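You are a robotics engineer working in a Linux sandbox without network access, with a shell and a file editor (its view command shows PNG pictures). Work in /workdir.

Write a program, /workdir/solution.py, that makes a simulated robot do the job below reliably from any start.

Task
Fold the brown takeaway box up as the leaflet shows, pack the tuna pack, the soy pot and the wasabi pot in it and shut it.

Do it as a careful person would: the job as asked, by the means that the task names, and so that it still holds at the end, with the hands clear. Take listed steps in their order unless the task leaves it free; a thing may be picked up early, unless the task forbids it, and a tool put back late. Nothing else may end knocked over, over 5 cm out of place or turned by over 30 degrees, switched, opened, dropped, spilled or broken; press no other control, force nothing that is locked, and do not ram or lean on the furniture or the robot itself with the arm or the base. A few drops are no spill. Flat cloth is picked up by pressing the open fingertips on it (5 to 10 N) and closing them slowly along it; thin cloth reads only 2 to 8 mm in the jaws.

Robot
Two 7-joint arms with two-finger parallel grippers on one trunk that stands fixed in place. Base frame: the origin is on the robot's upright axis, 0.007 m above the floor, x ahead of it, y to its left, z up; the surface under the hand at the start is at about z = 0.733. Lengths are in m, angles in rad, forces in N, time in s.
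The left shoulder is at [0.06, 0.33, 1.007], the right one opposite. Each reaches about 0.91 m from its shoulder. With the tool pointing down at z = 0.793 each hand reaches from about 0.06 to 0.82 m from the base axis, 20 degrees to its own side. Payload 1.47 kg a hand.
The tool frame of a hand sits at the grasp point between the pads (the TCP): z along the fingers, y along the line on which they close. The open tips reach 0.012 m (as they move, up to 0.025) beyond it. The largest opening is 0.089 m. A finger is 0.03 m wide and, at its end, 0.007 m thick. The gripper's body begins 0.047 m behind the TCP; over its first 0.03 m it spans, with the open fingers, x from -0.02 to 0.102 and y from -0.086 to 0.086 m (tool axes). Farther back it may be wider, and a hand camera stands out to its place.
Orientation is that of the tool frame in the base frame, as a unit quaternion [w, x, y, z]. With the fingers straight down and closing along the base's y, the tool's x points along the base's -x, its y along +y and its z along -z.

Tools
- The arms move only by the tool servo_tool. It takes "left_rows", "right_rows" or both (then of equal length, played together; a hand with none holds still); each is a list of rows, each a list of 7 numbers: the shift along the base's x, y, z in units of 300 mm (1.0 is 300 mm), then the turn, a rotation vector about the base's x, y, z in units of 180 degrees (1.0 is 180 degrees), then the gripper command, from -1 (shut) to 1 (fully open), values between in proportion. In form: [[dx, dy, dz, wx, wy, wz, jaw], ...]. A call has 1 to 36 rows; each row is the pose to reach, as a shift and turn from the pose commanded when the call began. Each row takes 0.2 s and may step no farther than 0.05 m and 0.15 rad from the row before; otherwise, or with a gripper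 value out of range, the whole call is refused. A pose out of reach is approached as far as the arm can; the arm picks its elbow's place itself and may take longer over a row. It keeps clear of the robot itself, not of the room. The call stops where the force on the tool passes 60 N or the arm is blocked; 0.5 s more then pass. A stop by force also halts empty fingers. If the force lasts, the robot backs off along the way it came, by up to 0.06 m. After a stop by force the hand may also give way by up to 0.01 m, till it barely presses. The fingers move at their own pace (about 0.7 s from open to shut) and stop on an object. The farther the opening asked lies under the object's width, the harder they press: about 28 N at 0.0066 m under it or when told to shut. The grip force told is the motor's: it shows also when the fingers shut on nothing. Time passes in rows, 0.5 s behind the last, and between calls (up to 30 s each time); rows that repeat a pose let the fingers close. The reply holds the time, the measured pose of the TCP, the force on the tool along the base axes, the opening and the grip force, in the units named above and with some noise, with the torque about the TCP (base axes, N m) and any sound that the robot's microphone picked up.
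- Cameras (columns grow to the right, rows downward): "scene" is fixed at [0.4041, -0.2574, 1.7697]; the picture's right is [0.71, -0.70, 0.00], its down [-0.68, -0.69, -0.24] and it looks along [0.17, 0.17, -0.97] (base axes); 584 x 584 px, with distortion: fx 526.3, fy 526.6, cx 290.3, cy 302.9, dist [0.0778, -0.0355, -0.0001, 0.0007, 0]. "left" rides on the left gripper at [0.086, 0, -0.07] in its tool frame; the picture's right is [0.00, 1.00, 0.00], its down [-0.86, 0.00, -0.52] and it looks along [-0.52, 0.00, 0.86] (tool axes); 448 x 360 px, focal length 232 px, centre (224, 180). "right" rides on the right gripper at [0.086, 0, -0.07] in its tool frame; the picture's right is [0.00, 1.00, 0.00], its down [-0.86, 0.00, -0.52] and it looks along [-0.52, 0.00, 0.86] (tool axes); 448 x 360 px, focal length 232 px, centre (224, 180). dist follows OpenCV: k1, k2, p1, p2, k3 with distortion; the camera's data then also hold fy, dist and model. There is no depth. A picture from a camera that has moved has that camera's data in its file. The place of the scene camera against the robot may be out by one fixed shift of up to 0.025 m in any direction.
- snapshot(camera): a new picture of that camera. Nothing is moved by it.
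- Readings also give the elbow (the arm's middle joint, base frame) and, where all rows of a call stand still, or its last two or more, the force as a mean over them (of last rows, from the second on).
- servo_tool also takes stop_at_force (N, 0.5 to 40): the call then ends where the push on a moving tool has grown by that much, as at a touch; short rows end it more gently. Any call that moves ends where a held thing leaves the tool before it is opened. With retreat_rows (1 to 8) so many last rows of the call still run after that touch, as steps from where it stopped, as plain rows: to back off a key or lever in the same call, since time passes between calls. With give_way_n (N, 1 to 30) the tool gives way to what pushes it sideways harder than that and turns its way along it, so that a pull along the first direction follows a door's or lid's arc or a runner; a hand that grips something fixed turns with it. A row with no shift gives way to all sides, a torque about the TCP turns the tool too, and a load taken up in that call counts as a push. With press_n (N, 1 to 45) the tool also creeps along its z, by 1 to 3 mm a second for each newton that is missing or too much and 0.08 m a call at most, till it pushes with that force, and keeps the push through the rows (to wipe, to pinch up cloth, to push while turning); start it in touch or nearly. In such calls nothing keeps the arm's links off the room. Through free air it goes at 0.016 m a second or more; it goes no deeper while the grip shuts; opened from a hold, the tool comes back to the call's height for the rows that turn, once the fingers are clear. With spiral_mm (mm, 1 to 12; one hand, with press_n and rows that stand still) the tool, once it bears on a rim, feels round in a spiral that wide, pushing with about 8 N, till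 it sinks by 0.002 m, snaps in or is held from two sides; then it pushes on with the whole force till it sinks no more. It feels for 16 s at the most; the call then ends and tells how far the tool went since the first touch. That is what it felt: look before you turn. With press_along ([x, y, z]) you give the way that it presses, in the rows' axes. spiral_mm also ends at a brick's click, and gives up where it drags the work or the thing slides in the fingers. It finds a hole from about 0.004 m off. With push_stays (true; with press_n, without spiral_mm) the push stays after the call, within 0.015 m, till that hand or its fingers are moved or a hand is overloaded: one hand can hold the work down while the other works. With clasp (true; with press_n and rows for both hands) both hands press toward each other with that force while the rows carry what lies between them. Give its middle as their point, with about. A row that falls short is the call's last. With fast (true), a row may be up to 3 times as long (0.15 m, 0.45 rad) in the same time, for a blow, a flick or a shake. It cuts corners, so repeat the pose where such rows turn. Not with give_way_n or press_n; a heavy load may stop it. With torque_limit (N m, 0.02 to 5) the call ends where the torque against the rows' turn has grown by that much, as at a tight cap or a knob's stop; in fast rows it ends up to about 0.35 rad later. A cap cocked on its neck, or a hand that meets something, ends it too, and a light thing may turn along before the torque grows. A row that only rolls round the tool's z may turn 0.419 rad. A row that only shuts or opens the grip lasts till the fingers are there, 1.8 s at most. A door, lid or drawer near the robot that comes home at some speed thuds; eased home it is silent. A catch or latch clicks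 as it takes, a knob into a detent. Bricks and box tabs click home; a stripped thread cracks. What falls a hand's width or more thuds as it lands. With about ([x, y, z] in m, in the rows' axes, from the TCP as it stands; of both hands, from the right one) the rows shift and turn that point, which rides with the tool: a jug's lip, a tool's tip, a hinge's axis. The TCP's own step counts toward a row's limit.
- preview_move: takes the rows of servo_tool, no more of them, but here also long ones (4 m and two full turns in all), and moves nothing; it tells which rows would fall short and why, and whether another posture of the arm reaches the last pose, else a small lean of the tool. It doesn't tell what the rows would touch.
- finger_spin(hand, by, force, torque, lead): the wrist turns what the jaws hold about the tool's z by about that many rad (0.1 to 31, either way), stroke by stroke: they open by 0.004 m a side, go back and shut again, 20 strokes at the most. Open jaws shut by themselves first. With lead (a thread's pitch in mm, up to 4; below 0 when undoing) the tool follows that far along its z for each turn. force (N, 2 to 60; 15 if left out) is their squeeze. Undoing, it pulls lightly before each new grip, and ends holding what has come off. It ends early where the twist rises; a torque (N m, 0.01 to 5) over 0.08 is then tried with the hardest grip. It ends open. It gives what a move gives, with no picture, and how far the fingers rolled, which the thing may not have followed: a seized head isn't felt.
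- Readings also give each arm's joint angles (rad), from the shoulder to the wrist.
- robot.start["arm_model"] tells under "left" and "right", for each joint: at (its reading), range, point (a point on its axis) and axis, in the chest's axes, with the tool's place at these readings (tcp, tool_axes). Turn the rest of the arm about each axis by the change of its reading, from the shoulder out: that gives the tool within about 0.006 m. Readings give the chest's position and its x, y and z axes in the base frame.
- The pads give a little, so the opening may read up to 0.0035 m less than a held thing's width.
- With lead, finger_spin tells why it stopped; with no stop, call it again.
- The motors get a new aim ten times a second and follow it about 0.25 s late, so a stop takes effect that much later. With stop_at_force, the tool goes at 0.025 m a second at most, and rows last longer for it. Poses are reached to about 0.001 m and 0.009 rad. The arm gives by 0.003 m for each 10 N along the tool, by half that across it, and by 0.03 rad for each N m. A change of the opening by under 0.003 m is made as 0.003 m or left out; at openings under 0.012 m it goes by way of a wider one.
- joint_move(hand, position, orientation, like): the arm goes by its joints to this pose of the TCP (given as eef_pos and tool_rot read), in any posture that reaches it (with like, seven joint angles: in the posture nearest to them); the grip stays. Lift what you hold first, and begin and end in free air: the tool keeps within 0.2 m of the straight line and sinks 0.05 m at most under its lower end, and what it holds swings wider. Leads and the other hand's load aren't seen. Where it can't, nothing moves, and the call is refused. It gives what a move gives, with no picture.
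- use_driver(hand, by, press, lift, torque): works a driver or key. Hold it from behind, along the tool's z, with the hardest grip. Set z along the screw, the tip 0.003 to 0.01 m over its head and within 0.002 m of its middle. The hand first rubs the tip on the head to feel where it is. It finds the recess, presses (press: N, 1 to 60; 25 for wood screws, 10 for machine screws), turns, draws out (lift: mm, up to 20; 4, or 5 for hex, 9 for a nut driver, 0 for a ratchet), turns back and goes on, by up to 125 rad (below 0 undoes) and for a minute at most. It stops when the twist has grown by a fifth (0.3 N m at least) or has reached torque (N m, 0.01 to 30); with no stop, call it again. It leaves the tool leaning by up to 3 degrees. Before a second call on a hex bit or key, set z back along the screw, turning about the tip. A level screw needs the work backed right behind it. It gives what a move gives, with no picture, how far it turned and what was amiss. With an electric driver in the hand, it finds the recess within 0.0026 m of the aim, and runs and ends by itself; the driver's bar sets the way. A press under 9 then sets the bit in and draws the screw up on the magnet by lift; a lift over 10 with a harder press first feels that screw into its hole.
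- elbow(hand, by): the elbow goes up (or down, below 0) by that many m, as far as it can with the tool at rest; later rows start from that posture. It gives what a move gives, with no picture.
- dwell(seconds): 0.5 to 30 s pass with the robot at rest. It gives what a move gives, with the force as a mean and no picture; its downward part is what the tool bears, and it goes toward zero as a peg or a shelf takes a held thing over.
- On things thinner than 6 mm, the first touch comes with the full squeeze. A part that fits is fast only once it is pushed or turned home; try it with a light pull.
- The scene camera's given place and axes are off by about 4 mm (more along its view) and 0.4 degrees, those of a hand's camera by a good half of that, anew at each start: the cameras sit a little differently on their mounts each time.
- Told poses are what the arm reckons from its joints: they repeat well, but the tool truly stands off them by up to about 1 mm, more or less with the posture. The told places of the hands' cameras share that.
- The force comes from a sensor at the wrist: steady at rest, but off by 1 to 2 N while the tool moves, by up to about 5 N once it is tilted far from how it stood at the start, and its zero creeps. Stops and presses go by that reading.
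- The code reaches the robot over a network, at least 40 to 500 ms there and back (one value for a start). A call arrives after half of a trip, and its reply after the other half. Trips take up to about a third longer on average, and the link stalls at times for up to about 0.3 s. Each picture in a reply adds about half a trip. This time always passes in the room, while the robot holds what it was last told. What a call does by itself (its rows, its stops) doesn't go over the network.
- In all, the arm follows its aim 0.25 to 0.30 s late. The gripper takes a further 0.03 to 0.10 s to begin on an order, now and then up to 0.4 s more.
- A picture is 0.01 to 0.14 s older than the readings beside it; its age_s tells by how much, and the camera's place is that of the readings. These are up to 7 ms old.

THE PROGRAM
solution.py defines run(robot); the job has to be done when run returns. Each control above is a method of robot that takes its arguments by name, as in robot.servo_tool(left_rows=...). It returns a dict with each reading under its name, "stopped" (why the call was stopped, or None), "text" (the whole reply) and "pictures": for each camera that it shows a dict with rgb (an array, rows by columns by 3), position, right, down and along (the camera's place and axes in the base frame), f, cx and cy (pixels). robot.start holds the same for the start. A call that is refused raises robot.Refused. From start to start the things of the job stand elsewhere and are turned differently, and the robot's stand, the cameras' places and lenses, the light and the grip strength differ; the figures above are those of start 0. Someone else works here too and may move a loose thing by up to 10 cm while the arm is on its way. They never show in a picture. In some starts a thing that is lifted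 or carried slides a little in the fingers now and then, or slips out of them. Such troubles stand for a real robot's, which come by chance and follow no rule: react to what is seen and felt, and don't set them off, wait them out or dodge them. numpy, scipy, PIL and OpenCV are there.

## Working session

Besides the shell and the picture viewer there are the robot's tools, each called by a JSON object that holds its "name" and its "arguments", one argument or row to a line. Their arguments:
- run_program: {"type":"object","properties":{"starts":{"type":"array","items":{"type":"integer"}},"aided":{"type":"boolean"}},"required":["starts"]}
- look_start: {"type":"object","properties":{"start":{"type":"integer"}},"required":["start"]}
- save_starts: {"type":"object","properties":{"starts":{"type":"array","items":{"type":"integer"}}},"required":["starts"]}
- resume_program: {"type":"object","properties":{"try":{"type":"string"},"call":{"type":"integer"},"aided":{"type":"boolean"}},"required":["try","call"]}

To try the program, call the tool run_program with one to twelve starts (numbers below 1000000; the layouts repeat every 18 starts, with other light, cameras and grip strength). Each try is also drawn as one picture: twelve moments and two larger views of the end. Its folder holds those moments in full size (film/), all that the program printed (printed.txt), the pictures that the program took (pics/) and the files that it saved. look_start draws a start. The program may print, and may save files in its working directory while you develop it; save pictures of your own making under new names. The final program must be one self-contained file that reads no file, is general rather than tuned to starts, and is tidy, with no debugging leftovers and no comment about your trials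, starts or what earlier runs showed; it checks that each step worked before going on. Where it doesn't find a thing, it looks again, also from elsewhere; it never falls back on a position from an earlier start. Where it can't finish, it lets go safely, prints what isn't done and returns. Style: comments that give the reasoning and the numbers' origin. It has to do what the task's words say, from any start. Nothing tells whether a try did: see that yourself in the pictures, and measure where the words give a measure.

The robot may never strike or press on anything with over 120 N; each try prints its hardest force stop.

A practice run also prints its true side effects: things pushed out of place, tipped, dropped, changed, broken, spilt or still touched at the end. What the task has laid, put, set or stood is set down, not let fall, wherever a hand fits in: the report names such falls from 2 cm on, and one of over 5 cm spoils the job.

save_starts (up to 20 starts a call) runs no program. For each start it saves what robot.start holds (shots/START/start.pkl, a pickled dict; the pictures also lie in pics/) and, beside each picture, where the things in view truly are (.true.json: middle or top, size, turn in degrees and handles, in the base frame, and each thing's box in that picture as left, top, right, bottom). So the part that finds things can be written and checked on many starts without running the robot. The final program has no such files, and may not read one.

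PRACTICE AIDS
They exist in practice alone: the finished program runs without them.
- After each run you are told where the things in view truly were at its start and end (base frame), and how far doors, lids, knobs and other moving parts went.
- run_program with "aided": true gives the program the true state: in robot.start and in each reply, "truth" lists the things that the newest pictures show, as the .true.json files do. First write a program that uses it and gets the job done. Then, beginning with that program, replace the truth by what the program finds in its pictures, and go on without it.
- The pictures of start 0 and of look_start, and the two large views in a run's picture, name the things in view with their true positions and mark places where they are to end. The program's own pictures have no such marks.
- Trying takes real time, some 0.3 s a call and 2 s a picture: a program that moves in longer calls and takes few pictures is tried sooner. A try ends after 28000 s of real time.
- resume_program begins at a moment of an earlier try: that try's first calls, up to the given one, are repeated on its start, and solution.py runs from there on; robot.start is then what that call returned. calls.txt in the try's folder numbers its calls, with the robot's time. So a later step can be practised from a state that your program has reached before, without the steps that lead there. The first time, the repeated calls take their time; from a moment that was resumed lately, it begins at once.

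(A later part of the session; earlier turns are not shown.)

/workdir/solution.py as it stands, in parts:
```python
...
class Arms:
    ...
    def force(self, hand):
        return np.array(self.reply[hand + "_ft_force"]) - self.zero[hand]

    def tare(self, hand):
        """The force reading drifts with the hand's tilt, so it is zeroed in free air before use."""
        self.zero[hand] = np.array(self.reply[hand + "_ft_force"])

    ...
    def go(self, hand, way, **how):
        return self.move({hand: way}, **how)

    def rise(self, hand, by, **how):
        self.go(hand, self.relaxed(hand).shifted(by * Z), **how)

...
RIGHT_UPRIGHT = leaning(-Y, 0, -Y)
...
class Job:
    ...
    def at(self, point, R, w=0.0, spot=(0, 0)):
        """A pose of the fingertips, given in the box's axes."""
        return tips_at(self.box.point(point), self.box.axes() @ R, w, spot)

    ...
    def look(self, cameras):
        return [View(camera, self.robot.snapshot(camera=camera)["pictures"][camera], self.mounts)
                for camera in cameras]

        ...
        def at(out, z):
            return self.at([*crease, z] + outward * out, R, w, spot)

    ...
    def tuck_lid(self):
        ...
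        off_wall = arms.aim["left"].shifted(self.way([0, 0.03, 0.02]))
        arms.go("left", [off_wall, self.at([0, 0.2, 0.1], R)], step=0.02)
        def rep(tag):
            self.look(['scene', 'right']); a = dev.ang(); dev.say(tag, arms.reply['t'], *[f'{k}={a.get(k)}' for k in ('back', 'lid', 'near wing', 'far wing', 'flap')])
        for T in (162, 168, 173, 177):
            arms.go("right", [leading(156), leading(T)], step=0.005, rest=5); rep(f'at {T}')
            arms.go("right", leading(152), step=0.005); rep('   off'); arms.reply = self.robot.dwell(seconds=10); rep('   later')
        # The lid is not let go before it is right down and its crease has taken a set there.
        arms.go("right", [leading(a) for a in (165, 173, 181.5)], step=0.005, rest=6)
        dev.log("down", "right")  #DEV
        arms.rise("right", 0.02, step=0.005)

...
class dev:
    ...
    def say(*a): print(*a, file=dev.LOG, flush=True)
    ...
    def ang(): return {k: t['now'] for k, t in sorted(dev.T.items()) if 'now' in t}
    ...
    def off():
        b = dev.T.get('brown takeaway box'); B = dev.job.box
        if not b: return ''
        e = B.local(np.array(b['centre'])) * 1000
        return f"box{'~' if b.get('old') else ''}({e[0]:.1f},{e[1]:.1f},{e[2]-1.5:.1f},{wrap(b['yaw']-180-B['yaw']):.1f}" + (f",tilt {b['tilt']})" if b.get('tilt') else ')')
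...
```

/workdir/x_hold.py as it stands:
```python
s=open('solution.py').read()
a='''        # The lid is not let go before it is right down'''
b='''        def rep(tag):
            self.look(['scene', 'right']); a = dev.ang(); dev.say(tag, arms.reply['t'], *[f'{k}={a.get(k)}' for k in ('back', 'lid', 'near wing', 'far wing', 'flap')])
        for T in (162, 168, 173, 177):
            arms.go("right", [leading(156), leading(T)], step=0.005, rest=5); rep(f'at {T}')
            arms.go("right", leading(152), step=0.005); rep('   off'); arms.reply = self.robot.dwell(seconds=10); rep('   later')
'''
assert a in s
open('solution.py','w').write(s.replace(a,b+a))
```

{"name": "resume_program", "arguments": {
  "try": "065_start108",
  "call": 348,
  "aided": true
}}

```text
start 108: the program ran to its end; ended at 809 s after 59 calls; force stops 0; side effects: none; picture: runs/071_start108/film.png
truly, at the start (base frame, m): brown takeaway box middle [0.651, -0.216, 0.735], turned 171.0 degrees; tuna pack middle [0.569, 0.059, 0.747], turned -7.0 degrees; brown takeaway box inside top [0.651, -0.218, 0.736], turned 171.0 degrees; soy pot middle [0.578, 0.136, 0.747], turned -7.0 degrees; wasabi pot middle [0.587, 0.215, 0.747], turned -7.0 degrees; brown takeaway box right back ear middle [0.522, -0.315, 0.735], turned to 0.1 degrees (shut 90.0, open 0.0); brown takeaway box right side middle [0.54, -0.199, 0.735], turned to 0.0 degrees (shut 90.0, open 0.0); brown takeaway box back wall middle [0.633, -0.332, 0.735], turned to 0.0 degrees (shut 90.0, open 0.0); brown takeaway box right lid wing middle [0.515, -0.431, 0.735], turned to 0.0 degrees (shut 90.0, open 0.0); grinder nut middle [0.561, 0.351, 0.896], turned -85.0 degrees; grinder head middle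 [0.561, 0.351, 0.866], turned -85.0 degrees; brown takeaway box lid middle [0.616, -0.443, 0.735], turned to -0.0 degrees (shut 90.0, open 0.0); brown takeaway box right front ear middle [0.558, -0.083, 0.735], turned to -0.0 degrees (shut 90.0, open 0.0); brown takeaway box left back ear middle [0.744, -0.349, 0.735], turned to 0.1 degrees (shut 90.0, open 0.0); grinder barrel middle [0.561, 0.351, 0.803], turned -85.0 degrees; order tray middle [0.578, 0.136, 0.737], turned -7.0 degrees
truly, at the end (base frame, m): brown takeaway box middle [0.47, -0.14, 0.735], turned 179.0 degrees; tuna pack middle [0.44, -0.144, 0.746], turned -90.0 degrees; brown takeaway box inside top [0.47, -0.141, 0.736], turned 179.0 degrees; soy pot middle [0.51, -0.177, 0.746], turned -6.0 degrees; wasabi pot middle [0.51, -0.113, 0.746], turned -8.0 degrees; brown takeaway box right lid wing middle [0.387, -0.141, 0.764], turned to 87.9 degrees (shut 90.0, open 0.0); brown takeaway box right side middle [0.383, -0.139, 0.76], turned to 89.8 degrees (shut 90.0, open 0.0); brown takeaway box lid middle [0.47, -0.145, 0.784], turned to 91.9 degrees (shut 90.0, open 0.0); brown takeaway box right front ear middle [0.413, -0.051, 0.76], turned to 89.6 degrees (shut 90.0, open 0.0); brown takeaway box wall top middle [0.47, -0.051, 0.785], turned to 94.9 degrees (shut 90.0, open 0.0); brown takeaway box inner wall middle [0.47, -0.055, 0.76], turned to 84.3 degrees (shut 90.0, open 0.0); brown takeaway box front wall middle [0.47, -0.048, 0.76], turned to 89.5 degrees (shut 90.0, open 0.0); brown takeaway box right back ear middle [0.411, -0.227, 0.76], turned to 89.6 degrees (shut 90.0, open 0.0); brown takeaway box back wall middle [0.469, -0.231, 0.76], turned to 89.4 degrees (shut 90.0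, open 0.0); order tray middle [0.578, 0.136, 0.737], turned -7.0 degrees; brown takeaway box left side middle [0.556, -0.14, 0.76], turned to 89.8 degrees (shut 90.0, open 0.0)
truly, parts that move: brown takeaway box right back ear turns from 90 (shut) to 0 (open) degrees: 0.1 at the start, -46.2 to 151.6 on the way, 89.6 at the end; brown takeaway box right side turns from 90 (shut) to 0 (open) degrees: 0 at the start, 0 to 151.4 on the way, 89.8 at the end; brown takeaway box back wall turns from 90 (shut) to 0 (open) degrees: 0 at the start, 0 to 90.5 on the way, 89.4 at the end; brown takeaway box right lid wing turns from 90 (shut) to 0 (open) degrees: 0 at the start, -0.1 to 103.2 on the way, 87.9 at the end; brown takeaway box lid turns from 90 (shut) to 0 (open) degrees: -0 at the start, -2.3 to 91.9 on the way, 91.9 at the end; brown takeaway box right front ear turns from 90 (shut) to 0 (open) degrees: -0 at the start, -46.3 to 140.4 on the way, 89.6 at the end; brown takeaway box left back ear turns from 90 (shut) to 0 (open) degrees: 0.1 at the start, -48.1 to 159.4 on the way, 92.6 at the end; brown takeaway box front wall turns from 90 (shut) to 0 (open) degrees: 0.1 at the start, -1.1 to 91.4 on the way, 89.5 at the end
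The box is folded, packed and shut.
```

```bash
cd /workdir && ./L tuck_lid "" 200 | head -40; ./mk check_lid 065_start127 tuck_lid && python3 x_hold.py
```

```text
runs/071_start108
== tuck_lid call 348 t 674
353  LOC (0.468,-0.140,-0.5) box(-0.2,0.5,0.2,0.5) q0.75 fw:96/95
355 squared L e(1,1,-1) F(-0.1,0.1,0.5) w9.3 box(-0.2,1.5,0.2,0.5) bac=20 fbe=93 ffe=90 fs=89 fw=95 fla=98 fro=90 inn=93 nbe=88 nfe=90 ns=89 top=87
362 held L e(4,-6,19) F(0.4,-1.7,34.9) box(-0.8,-0.6,0.2,0.5) inn=85 top=95
365 tuck R e(-3,-2,-2) F(-6.1,-1.5,0.2) w69.1 box(0.2,-0.6,0.2,0.5) bac=90 lid=52 nbe=90 nw=98
366 tucked R e(-0,-0,-0) F(-0.3,0.0,0.9) w67.9 box(0.2,-0.6,0.2,0.5) lid=65 nw=88
at 162 721.4 back=90.5 lid=70.8 near wing=87.8 far wing=94.9 flap=97.5
   off 723.1 back=88.0 lid=63.5 near wing=87.8 far wing=94.9 flap=97.5
   later 733.9 back=88.1 lid=63.5 near wing=87.7 far wing=94.9 flap=97.5
at 168 741.2 back=90.5 lid=76.7 near wing=87.8 far wing=94.9 flap=97.5
   off 743.5 back=84.4 lid=67.8 near wing=87.8 far wing=94.9 flap=97.5
   later 754.4 back=84.5 lid=67.8 near wing=87.7 far wing=94.9 flap=97.5
at 173 762.0 back=89.6 lid=82.8 near wing=87.9 far wing=94.9 flap=97.5
   off 764.7 back=84.6 lid=69.6 near wing=87.8 far wing=94.9 flap=97.5
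   later 775.6 back=84.6 lid=69.6 near wing=87.8 far wing=94.9 flap=97.5
at 177 783.7 back=89.4 lid=86.9 near wing=87.9 far wing=94.7 flap=97.4
   off 786.6 back=85.5 lid=74.4 near wing=87.8 far wing=94.7 flap=97.4
   later 797.5 back=85.5 lid=74.4 near wing=87.8 far wing=94.7 flap=97.4
406 down R e(-1,-0,0) F(-0.4,1.4,0.8) w67.9 box(0.2,1.4,0.2,-0.5) lid=92
== check_lid call 407 t 809
/workdir/runs/065_start127 call 348
```

{"name": "resume_program", "arguments": {
  "try": "065_start127",
  "call": 348,
  "aided": true
}}

```text
start 127: the program ran to its end; ended at 796 s after 59 calls; force stops 0; side effects: takeaway lid is still touched; picture: runs/072_start127/film.png
truly, at the start (base frame, m): brown takeaway box middle [0.523, -0.13, 0.746], turned 177.0 degrees; tuna pack middle [0.501, 0.191, 0.758], turned 39.0 degrees; brown takeaway box inside top [0.523, -0.132, 0.747], turned 177.0 degrees; soy pot middle [0.457, 0.244, 0.759], turned 39.0 degrees; wasabi pot middle [0.412, 0.3, 0.759], turned 39.0 degrees; grinder nut middle [0.415, 0.442, 0.911], turned -87.0 degrees; grinder head middle [0.415, 0.442, 0.88], turned -87.0 degrees; order tray middle [0.457, 0.244, 0.748], turned 39.0 degrees; brown takeaway box right side middle [0.411, -0.125, 0.746], turned to 0.0 degrees (shut 90.0, open 0.0); grinder barrel middle [0.415, 0.442, 0.816], turned -87.0 degrees; brown takeaway box right front ear middle [0.417, -0.007, 0.746], turned to -0.0 degrees (shut 90.0, open 0.0); brown takeaway box right back ear middle [0.406, -0.241, 0.746], turned to 0.1 degrees (shut 90.0, open 0.0); brown takeaway box front wall middle [0.529, -0.013, 0.746], turned to 0.1 degrees (shut 90.0, open 0.0); brown takeaway box inner wall middle [0.532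, 0.044, 0.746], turned to 0.0 degrees (shut 90.0, open 0.0); grinder foot middle [0.415, 0.442, 0.828], turned -87.0 degrees; brown takeaway box wall top middle [0.531, 0.016, 0.746], turned to 0.0 degrees (shut 90.0, open 0.0)
truly, at the end (base frame, m): brown takeaway box middle [0.465, -0.141, 0.746], turned -179.0 degrees; tuna pack middle [0.432, -0.147, 0.757], turned 91.0 degrees; brown takeaway box inside top [0.465, -0.143, 0.747], turned -179.0 degrees; soy pot middle [0.502, -0.179, 0.758], turned 40.0 degrees; wasabi pot middle [0.501, -0.115, 0.758], turned 40.0 degrees; brown takeaway box right lid wing middle [0.383, -0.145, 0.79], turned to 87.8 degrees (shut 90.0, open 0.0); brown takeaway box right side middle [0.379, -0.143, 0.772], turned to 89.7 degrees (shut 90.0, open 0.0); brown takeaway box lid middle [0.466, -0.15, 0.809], turned to 85.2 degrees (shut 90.0, open 0.0); brown takeaway box lid flap middle [0.464, -0.064, 0.8], turned to 97.6 degrees (shut 90.0, open 0.0); brown takeaway box wall top middle [0.464, -0.053, 0.797], turned to 94.4 degrees (shut 90.0, open 0.0); brown takeaway box inner wall middle [0.464, -0.057, 0.771], turned to 84.8 degrees (shut 90.0, open 0.0); brown takeaway box front wall middle [0.464, -0.049, 0.772], turned to 89.5 degrees (shut 90.0, open 0.0); brown takeaway box right back ear middle [0.409, -0.231, 0.772], turned to 89.7 degrees (shut 90.0, open 0.0); brown takeaway box back wall middle [0.467, -0.234, 0.772], turned to 86.9 degrees (shut 90.0, open 0.0); brown takeaway box left side middle [0.552, -0.14, 0.772], turned to 89.7 degrees (shut 90.0, open 0.0); brown takeaway box left back ear middle [0.525, -0.229, 0.772], turned to 89.4 degrees (shut 90.0, open 0.0)
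truly, parts that move: brown takeaway box right side turns from 90 (shut) to 0 (open) degrees: 0 at the start, 0 to 89.8 on the way, 89.7 at the end; brown takeaway box right front ear turns from 90 (shut) to 0 (open) degrees: -0 at the start, -0 to 89.6 on the way, 89.6 at the end; brown takeaway box right back ear turns from 90 (shut) to 0 (open) degrees: 0.1 at the start, 0.1 to 93 on the way, 89.7 at the end; brown takeaway box front wall turns from 90 (shut) to 0 (open) degrees: 0.1 at the start, 0.1 to 90.5 on the way, 89.5 at the end; brown takeaway box inner wall turns from 90 (shut) to 0 (open) degrees: 0 at the start, 0 to 90.6 on the way, 84.8 at the end; brown takeaway box wall top turns from 90 (shut) to 0 (open) degrees: 0 at the start, 0 to 94.4 on the way, 94.4 at the end; brown takeaway box left front ear turns from 90 (shut) to 0 (open) degrees: 89.6 at the start, 89.6 to 90 on the way, 89.6 at the end; brown takeaway box back wall turns from 90 (shut) to 0 (open) degrees: 2.1 at the start, 2.1 to 90.6 on the way, 86.9 at the end
The box is folded, packed and shut.
```

```bash
cd /workdir && ./L tuck_lid "" 200 | head -40
```

```text
runs/072_start127
== tuck_lid call 348 t 660
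353  LOC (0.461,-0.137,0.1) box(-0.4,-0.6,0.5,-0.1) q0.90 bac:18/18 fw:97/96 nw:52/52
355 squared L e(0,0,-0) F(0.3,0.3,0.5) w9.7 box(-0.4,-0.6,0.5,-0.1) bac=18 fbe=92 ffe=90 fs=89 fw=96 fla=98 fro=90 inn=91 nbe=92 ns=89 nw=52 top=90
362 held L e(5,-6,19) F(0.2,-1.0,35.7) box(-0.1,-0.7,0.5,-0.1) inn=85 top=94
365 tuck R e(-2,-2,-2) F(-5.6,-1.9,-0.4) w68.7 box(2.9,1.3,0.5,-0.1) bac=91 lid=52 nw=96
366 tucked R e(1,-1,1) F(-0.2,-0.8,0.7) w68.0 box(2.9,1.3,0.5,-0.1) lid=64 nw=88
at 162 708.7 back=90.5 lid=71.1 near wing=87.8 far wing=96.3 flap=97.8
   off 710.3 back=88.0 lid=63.5 near wing=87.7 far wing=96.3 flap=97.8
   later 721.1 back=88.0 lid=63.5 near wing=87.7 far wing=96.3 flap=97.8
at 168 728.3 back=90.5 lid=77.2 near wing=87.8 far wing=96.3 flap=97.8
   off 730.5 back=84.5 lid=67.7 near wing=87.7 far wing=96.3 flap=97.8
   later 741.3 back=84.5 lid=67.7 near wing=87.7 far wing=96.3 flap=97.8
at 173 748.9 back=89.9 lid=83.2 near wing=87.8 far wing=96.3 flap=97.7
   off 751.5 back=84.4 lid=68.3 near wing=87.7 far wing=96.3 flap=97.7
   later 762.4 back=84.4 lid=68.3 near wing=87.7 far wing=96.3 flap=97.7
at 177 770.5 back=90.4 lid=86.8 near wing=87.9 far wing=96.3 flap=97.7
   off 773.4 back=84.5 lid=68.8 near wing=87.7 far wing=96.3 flap=97.7
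   later 784.1 back=84.5 lid=68.8 near wing=87.7 far wing=96.3 flap=97.7
406 down R e(-0,0,-1) F(-0.1,1.3,0.2) w68.0 box(0.9,0.3,0.5,0.9) fbe=90 lid=92 nbe=90 nfe=90
== check_lid call 407 t 795
```

```bash
cd /workdir; ./mk end 065_start127 check_lid && cat >> solution.py <<'EOF'
def check_lid(self):
    A = self.arms
    def rep(tag):
        self.look(['scene']); a = dev.ang(); dev.say(tag, A.reply['t'], *[f'{k}={a.get(k)}' for k in ('back', 'lid', 'near wing', 'far wing', 'flap')], np.round(A.force('right'), 2), dev.off())
    A.go('right', self.at([0, 0.03, 0.15], RIGHT_UPRIGHT), rest=1); A.reply = self.robot.dwell(seconds=3); A.tare('right'); rep('above')
    for z, dy in ((0.050, 0), (0.048, 0), (0.046, 0), (0.043, 0), (0.048, 0.004), (0.045, 0.006)):
        A.go('right', self.at([0, 0.03, 0.06], RIGHT_UPRIGHT), step=0.008)
        A.go('right', self.at([0, 0.03 + dy, z], RIGHT_UPRIGHT), step=0.002, rest=4); rep(f'{z} {dy}')
        A.go('right', self.at([0, 0.03 + dy, 0.058], RIGHT_UPRIGHT), step=0.001)
        A.go('right', self.at([0, 0.03, 0.075], RIGHT_UPRIGHT), step=0.004); rep('   off'); A.reply = self.robot.dwell(seconds=20); rep('   later')
Job.check_lid = check_lid
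EOF
```

```text
/workdir/runs/065_start127 call 371
```

{"name": "resume_program", "arguments": {
  "try": "065_start127",
  "call": 371,
  "aided": true
}}

```text
start 127: the program ran to its end; ended at 917 s after 51 calls; force stops 0; side effects: takeaway lid is still touched; picture: runs/073_start127/film.png
truly, at the start (base frame, m): brown takeaway box middle [0.523, -0.13, 0.746], turned 177.0 degrees; tuna pack middle [0.501, 0.191, 0.758], turned 39.0 degrees; brown takeaway box inside top [0.523, -0.132, 0.747], turned 177.0 degrees; soy pot middle [0.457, 0.244, 0.759], turned 39.0 degrees; wasabi pot middle [0.412, 0.3, 0.759], turned 39.0 degrees; grinder nut middle [0.415, 0.442, 0.911], turned -87.0 degrees; grinder head middle [0.415, 0.442, 0.88], turned -87.0 degrees; order tray middle [0.457, 0.244, 0.748], turned 39.0 degrees; brown takeaway box right side middle [0.411, -0.125, 0.746], turned to 0.0 degrees (shut 90.0, open 0.0); grinder barrel middle [0.415, 0.442, 0.816], turned -87.0 degrees; brown takeaway box right front ear middle [0.417, -0.007, 0.746], turned to -0.0 degrees (shut 90.0, open 0.0); brown takeaway box right back ear middle [0.406, -0.241, 0.746], turned to 0.1 degrees (shut 90.0, open 0.0); brown takeaway box front wall middle [0.529, -0.013, 0.746], turned to 0.1 degrees (shut 90.0, open 0.0); brown takeaway box inner wall middle [0.532, 0.044, 0.746], turned to 0.0 degrees (shut 90.0, open 0.0); grinder foot middle [0.415, 0.442, 0.828], turned -87.0 degrees; brown takeaway box wall top middle [0.531, 0.016, 0.746], turned to 0.0 degrees (shut 90.0, open 0.0)
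truly, at the end (base frame, m): brown takeaway box middle [0.467, -0.134, 0.746], turned 180.0 degrees; brown takeaway box lid middle [0.467, -0.143, 0.811], turned to 84.1 degrees (shut 90.0, open 0.0); brown takeaway box wall top middle [0.467, -0.045, 0.797], turned to 94.4 degrees (shut 90.0, open 0.0); brown takeaway box inner wall middle [0.467, -0.049, 0.771], turned to 84.8 degrees (shut 90.0, open 0.0); brown takeaway box right lid wing middle [0.384, -0.136, 0.791], turned to 87.8 degrees (shut 90.0, open 0.0); brown takeaway box front wall middle [0.467, -0.042, 0.772], turned to 89.5 degrees (shut 90.0, open 0.0); brown takeaway box left lid wing middle [0.547, -0.137, 0.791], turned to 96.1 degrees (shut 90.0, open 0.0); brown takeaway box right side middle [0.38, -0.133, 0.772], turned to 89.7 degrees (shut 90.0, open 0.0); brown takeaway box left side middle [0.553, -0.134, 0.772], turned to 89.7 degrees (shut 90.0, open 0.0); brown takeaway box back wall middle [0.466, -0.227, 0.772], turned to 86.8 degrees (shut 90.0, open 0.0); brown takeaway box left back ear middle [0.524, -0.223, 0.772], turned to 89.4 degrees (shut 90.0, open 0.0); order tray middle [0.457, 0.244, 0.748], turned 39.0 degrees; box leaflet middle [0.802, 0.043, 0.877], turned -87.0 degrees; grinder head middle [0.415, 0.442, 0.88], turned -87.0 degrees; grinder barrel middle [0.415, 0.442, 0.816], turned -87.0 degrees; grinder foot middle [0.415, 0.442, 0.828], turned -87.0 degrees
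truly, parts that move: brown takeaway box right side turns from 90 (shut) to 0 (open) degrees: 0 at the start, 0 to 89.7 on the way, 89.7 at the end; brown takeaway box right front ear turns from 90 (shut) to 0 (open) degrees: -0 at the start, -0 to 89.6 on the way, 89.6 at the end; brown takeaway box right back ear turns from 90 (shut) to 0 (open) degrees: 0.1 at the start, 0.1 to 0.1 on the way, 0.1 at the end; brown takeaway box front wall turns from 90 (shut) to 0 (open) degrees: 0.1 at the start, 0.1 to 89.5 on the way, 89.5 at the end; brown takeaway box inner wall turns from 90 (shut) to 0 (open) degrees: 0 at the start, 0 to 84.8 on the way, 84.8 at the end; brown takeaway box wall top turns from 90 (shut) to 0 (open) degrees: 0 at the start, 0 to 94.4 on the way, 94.4 at the end; brown takeaway box right lid wing turns from 90 (shut) to 0 (open) degrees: 87.8 at the start, 87.8 to 87.9 on the way, 87.8 at the end; brown takeaway box lid turns from 90 (shut) to 0 (open) degrees: 84.4 at the start, 74.6 to 94.6 on the way, 84.1 at the end
The box is folded, packed and shut.
```

```bash
cd /workdir && ./L check_lid "" 250 | head -40
```

```text
runs/073_start127
== check_lid call 371 t 712
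above 718.2 back=85.6 lid=74.6 near wing=87.8 far wing=96.3 flap=97.6 [0. 0. 0.] box(2.6,3.2,0.5,-0.1)
0.05 0 727.1 back=88.0 lid=94.0 near wing=87.9 far wing=96.1 flap=97.6 [0.1 0.5 0.7] box(1.6,3.2,0.5,-0.1)
   off 731.2 back=87.5 lid=92.1 near wing=87.9 far wing=96.1 flap=97.6 [ 0.   0.2 -0.2] box(1.6,3.2,0.5,-0.1)
   later 751.9 back=87.5 lid=92.1 near wing=87.9 far wing=96.1 flap=97.6 [ 0.5  0.2 -0.1] box(1.6,3.2,0.5,-0.1)
0.048 0 759.1 back=88.1 lid=94.2 near wing=87.9 far wing=96.1 flap=97.6 [-0.2  0.4  3.5] box(2.6,3.2,0.5,-0.1)
   off 763.6 back=88.1 lid=84.1 near wing=87.8 far wing=96.1 flap=97.6 [ 0.4  0.1 -0.1] box(1.6,3.2,0.5,-0.1)
   later 784.2 back=88.1 lid=84.2 near wing=87.8 far wing=96.1 flap=97.6 [0.5 0.2 0.2] box(1.6,3.2,0.5,-0.1)
0.046 0 791.6 back=88.1 lid=94.5 near wing=87.9 far wing=96.1 flap=97.6 [-0.4  0.2  5.9] box(2.6,2.2,0.5,-0.1)
   off 796.5 back=87.7 lid=94.6 near wing=87.9 far wing=96.1 flap=97.6 [0.6 0.5 0. ] box(1.6,2.2,0.5,-0.1)
   later 817.2 back=87.7 lid=94.6 near wing=87.9 far wing=96.1 flap=97.6 [0.6 0.2 0. ] box(1.6,2.2,0.5,-0.1)
0.043 0 824.7 back=88.2 lid=94.2 near wing=87.9 far wing=96.1 flap=97.6 [-1.5  0.3 10.7] box(3.6,2.2,0.5,-0.1)
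   off 830.2 back=88.2 lid=84.4 near wing=87.8 far wing=96.1 flap=97.6 [ 0.6  0.4 -0.1] box(1.6,2.2,0.5,-0.1)
   later 850.9 back=88.2 lid=84.5 near wing=87.8 far wing=96.1 flap=97.6 [0.4 0.6 0.1] box(1.6,2.2,0.5,-0.1)
0.048 0.004 858.1 back=88.2 lid=92.6 near wing=87.9 far wing=96.1 flap=97.6 [ 0.5 -0.6  3. ] box(2.6,3.2,0.5,-0.1)
   off 862.6 back=88.2 lid=84.5 near wing=87.8 far wing=96.1 flap=97.6 [ 0.5  0.4 -0.2] box(1.6,3.2,0.5,-0.1)
   later 883.3 back=88.2 lid=84.2 near wing=87.8 far wing=96.1 flap=97.6 [ 0.7  0.4 -0.1] box(1.6,3.2,0.5,-0.1)
0.045 0.006 890.8 back=88.2 lid=91.9 near wing=87.9 far wing=96.1 flap=97.6 [-0.8 -1.3  9.1] box(3.6,7.1,0.5,-0.1)
   off 896.0 back=86.8 lid=84.2 near wing=87.8 far wing=96.1 flap=97.6 [0.3 0.2 0.1] box(2.6,6.2,0.5,-0.1)
   later 916.6 back=86.8 lid=84.1 near wing=87.8 far wing=96.1 flap=97.6 [0.3 0.1 0. ] box(2.6,6.2,0.5,-0.1)
== end call 422 t 916
```

```bash
cd /workdir; ./mk end 065_start127 tuck_lid && sed -i 's/(165, 173, 181.5)/(165, 173, 183.5)/' solution.py && cat >> solution.py <<'EOF'
def check_lid(self):
    A = self.arms; out = []
    def rep():
        self.look(['scene']); a = dev.ang(); out.append(f"{a.get('back')}+{a.get('lid')}={a.get('back')+a.get('lid'):.1f} F{A.force('right')[2]:.1f}")
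    def say(tag): dev.say(tag, ' | '.join(out)); out.clear()
    rep(); A.reply = self.robot.dwell(seconds=20); rep(); say('first')
    A.rise('right', 0.08)
    A.go('right', self.at([0, 0.03, 0.15], RIGHT_UPRIGHT), rest=1); A.tare('right')
    for k in range(3):
      for x, y, z, st in ((0, 0.03, 0.050, 0.001), (0, 0.03, 0.046, 0.001), (0, 0.03, 0.046, 0.02), (0, -0.04, 0.048, 0.001), (0, 0.065, 0.044, 0.001)):
        A.go('right', [self.at([x, y, 0.12], RIGHT_UPRIGHT), self.at([x, y, 0.06], RIGHT_UPRIGHT)], step=0.015)
        A.go('right', self.at([x, y, z], RIGHT_UPRIGHT), step=0.003, rest=2); rep()
        A.go('right', self.at([x, y, 0.058], RIGHT_UPRIGHT), step=st)
        A.go('right', self.at([x, y, 0.12], RIGHT_UPRIGHT), step=0.015, rest=3); rep(); say(f'{y} {z} {st}')
        if dev.ang()['lid'] > 88:
            A.reply = self.robot.dwell(seconds=30); rep(); say('      later')
Job.check_lid = check_lid
EOF
```

```text
/workdir/runs/065_start127 call 348
```

{"name": "resume_program", "arguments": {
  "try": "065_start127",
  "call": 348,
  "aided": true
}}

```text
start 127: the program ran to its end; ended at 999 s after 122 calls; force stops 0; side effects: none; picture: runs/074_start127/film.png
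truly, at the start (base frame, m): brown takeaway box middle [0.523, -0.13, 0.746], turned 177.0 degrees; tuna pack middle [0.501, 0.191, 0.758], turned 39.0 degrees; brown takeaway box inside top [0.523, -0.132, 0.747], turned 177.0 degrees; soy pot middle [0.457, 0.244, 0.759], turned 39.0 degrees; wasabi pot middle [0.412, 0.3, 0.759], turned 39.0 degrees; grinder nut middle [0.415, 0.442, 0.911], turned -87.0 degrees; grinder head middle [0.415, 0.442, 0.88], turned -87.0 degrees; order tray middle [0.457, 0.244, 0.748], turned 39.0 degrees; brown takeaway box right side middle [0.411, -0.125, 0.746], turned to 0.0 degrees (shut 90.0, open 0.0); grinder barrel middle [0.415, 0.442, 0.816], turned -87.0 degrees; brown takeaway box right front ear middle [0.417, -0.007, 0.746], turned to -0.0 degrees (shut 90.0, open 0.0); brown takeaway box right back ear middle [0.406, -0.241, 0.746], turned to 0.1 degrees (shut 90.0, open 0.0); brown takeaway box front wall middle [0.529, -0.013, 0.746], turned to 0.1 degrees (shut 90.0, open 0.0); brown takeaway box inner wall middle [0.532, 0.044, 0.746], turned to 0.0 degrees (shut 90.0, open 0.0); grinder foot middle [0.415, 0.442, 0.828], turned -87.0 degrees; brown takeaway box wall top middle [0.531, 0.016, 0.746], turned to 0.0 degrees (shut 90.0, open 0.0)
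truly, at the end (base frame, m): brown takeaway box middle [0.47, -0.153, 0.746], turned -180.0 degrees; tuna pack middle [0.437, -0.158, 0.757], turned 90.0 degrees; brown takeaway box inside top [0.47, -0.155, 0.747], turned -180.0 degrees; soy pot middle [0.507, -0.19, 0.758], turned 39.0 degrees; wasabi pot middle [0.507, -0.129, 0.758], turned 40.0 degrees; brown takeaway box lid flap middle [0.47, -0.082, 0.835], turned to 97.6 degrees (shut 90.0, open 0.0); brown takeaway box wall top middle [0.47, -0.065, 0.797], turned to 94.8 degrees (shut 90.0, open 0.0); brown takeaway box lid middle [0.471, -0.167, 0.826], turned to 74.7 degrees (shut 90.0, open 0.0); brown takeaway box front wall middle [0.47, -0.062, 0.772], turned to 89.5 degrees (shut 90.0, open 0.0); brown takeaway box right lid wing middle [0.388, -0.158, 0.808], turned to 87.8 degrees (shut 90.0, open 0.0); brown takeaway box left lid wing middle [0.55, -0.157, 0.809], turned to 95.9 degrees (shut 90.0, open 0.0); brown takeaway box right side middle [0.384, -0.154, 0.772], turned to 89.8 degrees (shut 90.0, open 0.0); brown takeaway box left side middle [0.557, -0.153, 0.772], turned to 89.8 degrees (shut 90.0, open 0.0); order tray middle [0.457, 0.244, 0.748], turned 39.0 degrees; brown takeaway box back wall middle [0.471, -0.247, 0.772], turned to 85.6 degrees (shut 90.0, open 0.0); brown takeaway box right back ear middle [0.413, -0.242, 0.772], turned to 89.5 degrees (shut 90.0, open 0.0)
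truly, parts that move: brown takeaway box right side turns from 90 (shut) to 0 (open) degrees: 0 at the start, 0 to 89.8 on the way, 89.8 at the end; brown takeaway box right front ear turns from 90 (shut) to 0 (open) degrees: -0 at the start, -0 to -0 on the way, -0 at the end; brown takeaway box right back ear turns from 90 (shut) to 0 (open) degrees: 0.1 at the start, 0.1 to 92.5 on the way, 89.5 at the end; brown takeaway box front wall turns from 90 (shut) to 0 (open) degrees: 0.1 at the start, 0.1 to 90.5 on the way, 89.5 at the end; brown takeaway box inner wall turns from 90 (shut) to 0 (open) degrees: 0 at the start, 0 to 90.6 on the way, 84.4 at the end; brown takeaway box wall top turns from 90 (shut) to 0 (open) degrees: 0 at the start, 0 to 94.8 on the way, 94.8 at the end; brown takeaway box lid flap turns from 90 (shut) to 0 (open) degrees: 97.8 at the start, 97.5 to 97.9 on the way, 97.6 at the end; brown takeaway box left side turns from 90 (shut) to 0 (open) degrees: 89.4 at the start, 89.4 to 89.8 on the way, 89.8 at the end
The box is folded, packed and shut.
```

```bash
cd /workdir && ./L tuck_lid "" 250 | tail -n +5 | head -50
```

```text
362 held L e(6,-5,19) F(0.6,-1.1,35.2) box(-0.6,-1.6,0.5,-0.1) inn=84 top=95
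365 tuck R e(-3,-2,-2) F(-5.4,-2.2,-1.0) w68.7 box(2.4,0.4,1.5,-0.1) bac=91 lid=52 nw=94
366 tucked R e(-0,-0,0) F(-0.5,-0.7,0.2) w68.0 box(2.4,0.4,0.5,-0.1) lid=65 nw=88
370 down R e(1,0,2) F(-0.4,0.2,4.3) w68.5 box(3.4,4.4,0.5,-0.1) lid=92
== check_lid call 371 t 712
first 86.9+84.7=171.6 F-0.1 | 87.0+84.9=171.9 F-0.1
0.03 0.05 0.001 88.0+94.0=182.0 F1.0 | 86.0+77.8=163.8 F-0.2
0.03 0.046 0.001 88.1+94.3=182.4 F6.3 | 86.0+77.7=163.7 F0.1
0.03 0.046 0.02 88.0+94.3=182.3 F6.3 | 85.7+75.6=161.3 F-0.3
-0.04 0.048 0.001 87.7+94.6=182.3 F8.0 | 85.7+75.5=161.2 F0.2
0.065 0.044 0.001 88.2+92.8=181.0 F14.0 | 85.7+75.8=161.5 F0.0
0.03 0.05 0.001 88.2+93.8=182.0 F0.4 | 85.5+74.6=160.1 F-0.1
0.03 0.046 0.001 88.1+94.2=182.3 F5.6 | 85.5+74.6=160.1 F-0.4
0.03 0.046 0.02 88.2+94.2=182.4 F7.2 | 85.9+77.1=163.0 F-0.2
-0.04 0.048 0.001 87.7+94.6=182.3 F7.7 | 87.7+94.6=182.3 F-0.1
      later 87.7+94.6=182.3 F-0.1
0.065 0.044 0.001 87.6+92.7=180.3 F17.0 | 85.7+75.4=161.1 F-0.1
0.03 0.05 0.001 87.8+93.9=181.7 F0.6 | 87.7+93.9=181.6 F0.0
      later 87.7+93.9=181.6 F-0.2
0.03 0.046 0.001 87.8+94.5=182.3 F5.6 | 85.6+75.2=160.8 F-0.1
0.03 0.046 0.02 88.3+94.1=182.4 F6.9 | 86.1+78.5=164.6 F-0.1
-0.04 0.048 0.001 87.7+94.6=182.3 F8.1 | 85.6+74.8=160.4 F0.0
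0.065 0.044 0.001 87.8+92.5=180.3 F16.9 | 85.6+74.7=160.3 F0.1
== end call 470 t 998
```

```bash
cd /workdir; ./mk end 065_start108 tuck_lid && sed -i 's/(165, 173, 181.5)/(165, 170, 175)/' solution.py && cat >> solution.py <<'EOF'
def check_lid(self):
    A = self.arms; out = []
    def rep():
        self.look(['scene']); a = dev.ang(); out.append(f"{a.get('back')}+{a.get('lid')}={a.get('back')+a.get('lid'):.1f} F{A.force('right')[2]:.1f} nw{a.get('near wing')} ns{a.get('near side')} fl{a.get('flap')}")
    def say(tag): dev.say(tag, ' | '.join(out)); out.clear()
    A.rise('right', 0.08, step=0.005)
    A.go('right', self.at([0, 0.03, 0.15], RIGHT_UPRIGHT), rest=1); A.tare('right')
    for z in (0.062, 0.059, 0.057, 0.056, 0.055, 0.054, 0.053, 0.052, 0.051, 0.05, 0.048):
        x, y = 0, 0.03
        A.go('right', self.at([x, y, 0.065], RIGHT_UPRIGHT), step=0.015)
        A.go('right', self.at([x, y, z], RIGHT_UPRIGHT), step=0.003, rest=4); rep()
        A.go('right', self.at([x, y, 0.065], RIGHT_UPRIGHT), step=0.002)
        A.go('right', self.at([x, y, 0.12], RIGHT_UPRIGHT), step=0.008, rest=3); rep(); say(f'{z}')
Job.check_lid = check_lid
EOF
```

```text
/workdir/runs/065_start108 call 348
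```

{"name": "resume_program", "arguments": {
  "try": "065_start108",
  "call": 348,
  "aided": true
}}

```text
start 108: the program ran to its end; ended at 888 s after 91 calls; force stops 0; side effects: none; picture: runs/075_start108/film.png
truly, at the start (base frame, m): brown takeaway box middle [0.651, -0.216, 0.735], turned 171.0 degrees; tuna pack middle [0.569, 0.059, 0.747], turned -7.0 degrees; brown takeaway box inside top [0.651, -0.218, 0.736], turned 171.0 degrees; soy pot middle [0.578, 0.136, 0.747], turned -7.0 degrees; wasabi pot middle [0.587, 0.215, 0.747], turned -7.0 degrees; brown takeaway box right back ear middle [0.522, -0.315, 0.735], turned to 0.1 degrees (shut 90.0, open 0.0); brown takeaway box right side middle [0.54, -0.199, 0.735], turned to 0.0 degrees (shut 90.0, open 0.0); brown takeaway box back wall middle [0.633, -0.332, 0.735], turned to 0.0 degrees (shut 90.0, open 0.0); brown takeaway box right lid wing middle [0.515, -0.431, 0.735], turned to 0.0 degrees (shut 90.0, open 0.0); grinder nut middle [0.561, 0.351, 0.896], turned -85.0 degrees; grinder head middle [0.561, 0.351, 0.866], turned -85.0 degrees; brown takeaway box lid middle [0.616, -0.443, 0.735], turned to -0.0 degrees (shut 90.0, open 0.0); brown takeaway box right front ear middle [0.558, -0.083, 0.735], turned to -0.0 degrees (shut 90.0, open 0.0); brown takeaway box left back ear middle [0.744, -0.349, 0.735], turned to 0.1 degrees (shut 90.0, open 0.0); grinder barrel middle [0.561, 0.351, 0.803], turned -85.0 degrees; order tray middle [0.578, 0.136, 0.737], turned -7.0 degrees
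truly, at the end (base frame, m): brown takeaway box middle [0.47, -0.14, 0.735], turned 179.0 degrees; tuna pack middle [0.441, -0.145, 0.746], turned -90.0 degrees; brown takeaway box inside top [0.47, -0.142, 0.736], turned 179.0 degrees; soy pot middle [0.511, -0.178, 0.746], turned -6.0 degrees; wasabi pot middle [0.511, -0.114, 0.746], turned -8.0 degrees; brown takeaway box lid middle [0.47, -0.146, 0.782], turned to 92.9 degrees (shut 90.0, open 0.0); brown takeaway box wall top middle [0.471, -0.051, 0.785], turned to 94.7 degrees (shut 90.0, open 0.0); brown takeaway box lid flap middle [0.471, -0.063, 0.758], turned to 97.2 degrees (shut 90.0, open 0.0); brown takeaway box inner wall middle [0.471, -0.055, 0.76], turned to 84.5 degrees (shut 90.0, open 0.0); brown takeaway box front wall middle [0.471, -0.048, 0.76], turned to 89.5 degrees (shut 90.0, open 0.0); brown takeaway box left lid wing middle [0.55, -0.144, 0.762], turned to 94.7 degrees (shut 90.0, open 0.0); brown takeaway box right lid wing middle [0.387, -0.142, 0.762], turned to 87.9 degrees (shut 90.0, open 0.0); brown takeaway box right side middle [0.384, -0.139, 0.76], turned to 89.7 degrees (shut 90.0, open 0.0); brown takeaway box left side middle [0.557, -0.141, 0.76], turned to 89.8 degrees (shut 90.0, open 0.0); brown takeaway box back wall middle [0.469, -0.232, 0.76], turned to 89.4 degrees (shut 90.0, open 0.0); order tray middle [0.578, 0.136, 0.737], turned -7.0 degrees
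truly, parts that move: brown takeaway box right back ear turns from 90 (shut) to 0 (open) degrees: 0.1 at the start, 0.1 to 90.2 on the way, 89.6 at the end; brown takeaway box right side turns from 90 (shut) to 0 (open) degrees: 0 at the start, 0 to 89.8 on the way, 89.7 at the end; brown takeaway box back wall turns from 90 (shut) to 0 (open) degrees: 0 at the start, 0 to 90.5 on the way, 89.4 at the end; brown takeaway box right lid wing turns from 90 (shut) to 0 (open) degrees: 0 at the start, 0 to 98.7 on the way, 87.9 at the end; brown takeaway box lid turns from 90 (shut) to 0 (open) degrees: -0 at the start, -0.8 to 92.9 on the way, 92.9 at the end; brown takeaway box right front ear turns from 90 (shut) to 0 (open) degrees: -0 at the start, -0 to -0 on the way, -0 at the end; brown takeaway box left back ear turns from 90 (shut) to 0 (open) degrees: 0.1 at the start, 0.1 to 92.6 on the way, 89.6 at the end; brown takeaway box wall top turns from 90 (shut) to 0 (open) degrees: 87.6 at the start, 86.8 to 94.7 on the way, 94.7 at the end
The box is folded, packed and shut.
```

```bash
cd /workdir && ./L tuck_lid "" 250 | tail -n +6 | head -50
```

```text
365 tuck R e(-3,-1,-2) F(-6.4,0.3,0.6) w69.1 box(-0.3,1.7,0.2,0.5) bac=90 lid=52 nbe=90 nw=99
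366 tucked R e(-0,-0,1) F(-0.6,0.5,0.8) w67.9 box(-0.3,1.7,0.2,0.5) lid=64 nw=88
370 down R e(1,-0,0) F(-0.2,2.0,0.9) w67.9 box(-0.3,2.7,0.2,-0.5) lid=84
== check_lid call 371 t 727
0.062 87.7+88.7=176.4 F0.5 nw87.9 ns89.7 fl97.4 | 85.3+73.1=158.4 F0.2 nw87.8 ns89.7 fl97.4
0.059 87.7+89.7=177.4 F0.7 nw87.9 ns89.7 fl97.4 | 87.7+89.7=177.4 F0.0 nw87.9 ns89.7 fl97.4
0.057 88.0+90.4=178.4 F0.8 nw87.9 ns89.7 fl97.4 | 88.0+90.4=178.4 F0.2 nw87.9 ns89.7 fl97.4
0.056 88.0+90.6=178.6 F0.9 nw87.9 ns89.7 fl97.4 | 88.0+90.6=178.6 F0.1 nw87.9 ns89.7 fl97.4
0.055 88.3+90.8=179.1 F1.0 nw87.9 ns89.7 fl97.4 | 88.3+90.8=179.1 F0.1 nw87.9 ns89.7 fl97.4
0.054 88.5+91.1=179.6 F0.9 nw87.9 ns89.7 fl97.4 | 88.5+91.1=179.6 F-0.2 nw87.9 ns89.7 fl97.4
0.053 88.8+91.2=180.0 F0.9 nw87.9 ns89.7 fl97.4 | 88.8+91.2=180.0 F0.1 nw87.9 ns89.7 fl97.4
0.052 88.8+91.6=180.4 F1.1 nw87.9 ns89.7 fl97.4 | 88.8+91.6=180.4 F0.1 nw87.9 ns89.7 fl97.4
0.051 89.1+91.8=180.9 F1.1 nw87.9 ns89.7 fl97.4 | 89.1+91.8=180.9 F-0.1 nw87.9 ns89.7 fl97.4
0.05 89.2+92.4=181.6 F0.9 nw87.9 ns89.7 fl97.3 | 89.2+92.4=181.6 F0.0 nw87.9 ns89.7 fl97.3
0.048 89.4+92.9=182.3 F2.7 nw87.9 ns89.7 fl97.3 | 89.4+92.9=182.3 F-0.3 nw87.9 ns89.7 fl97.2
== end call 439 t 888
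```

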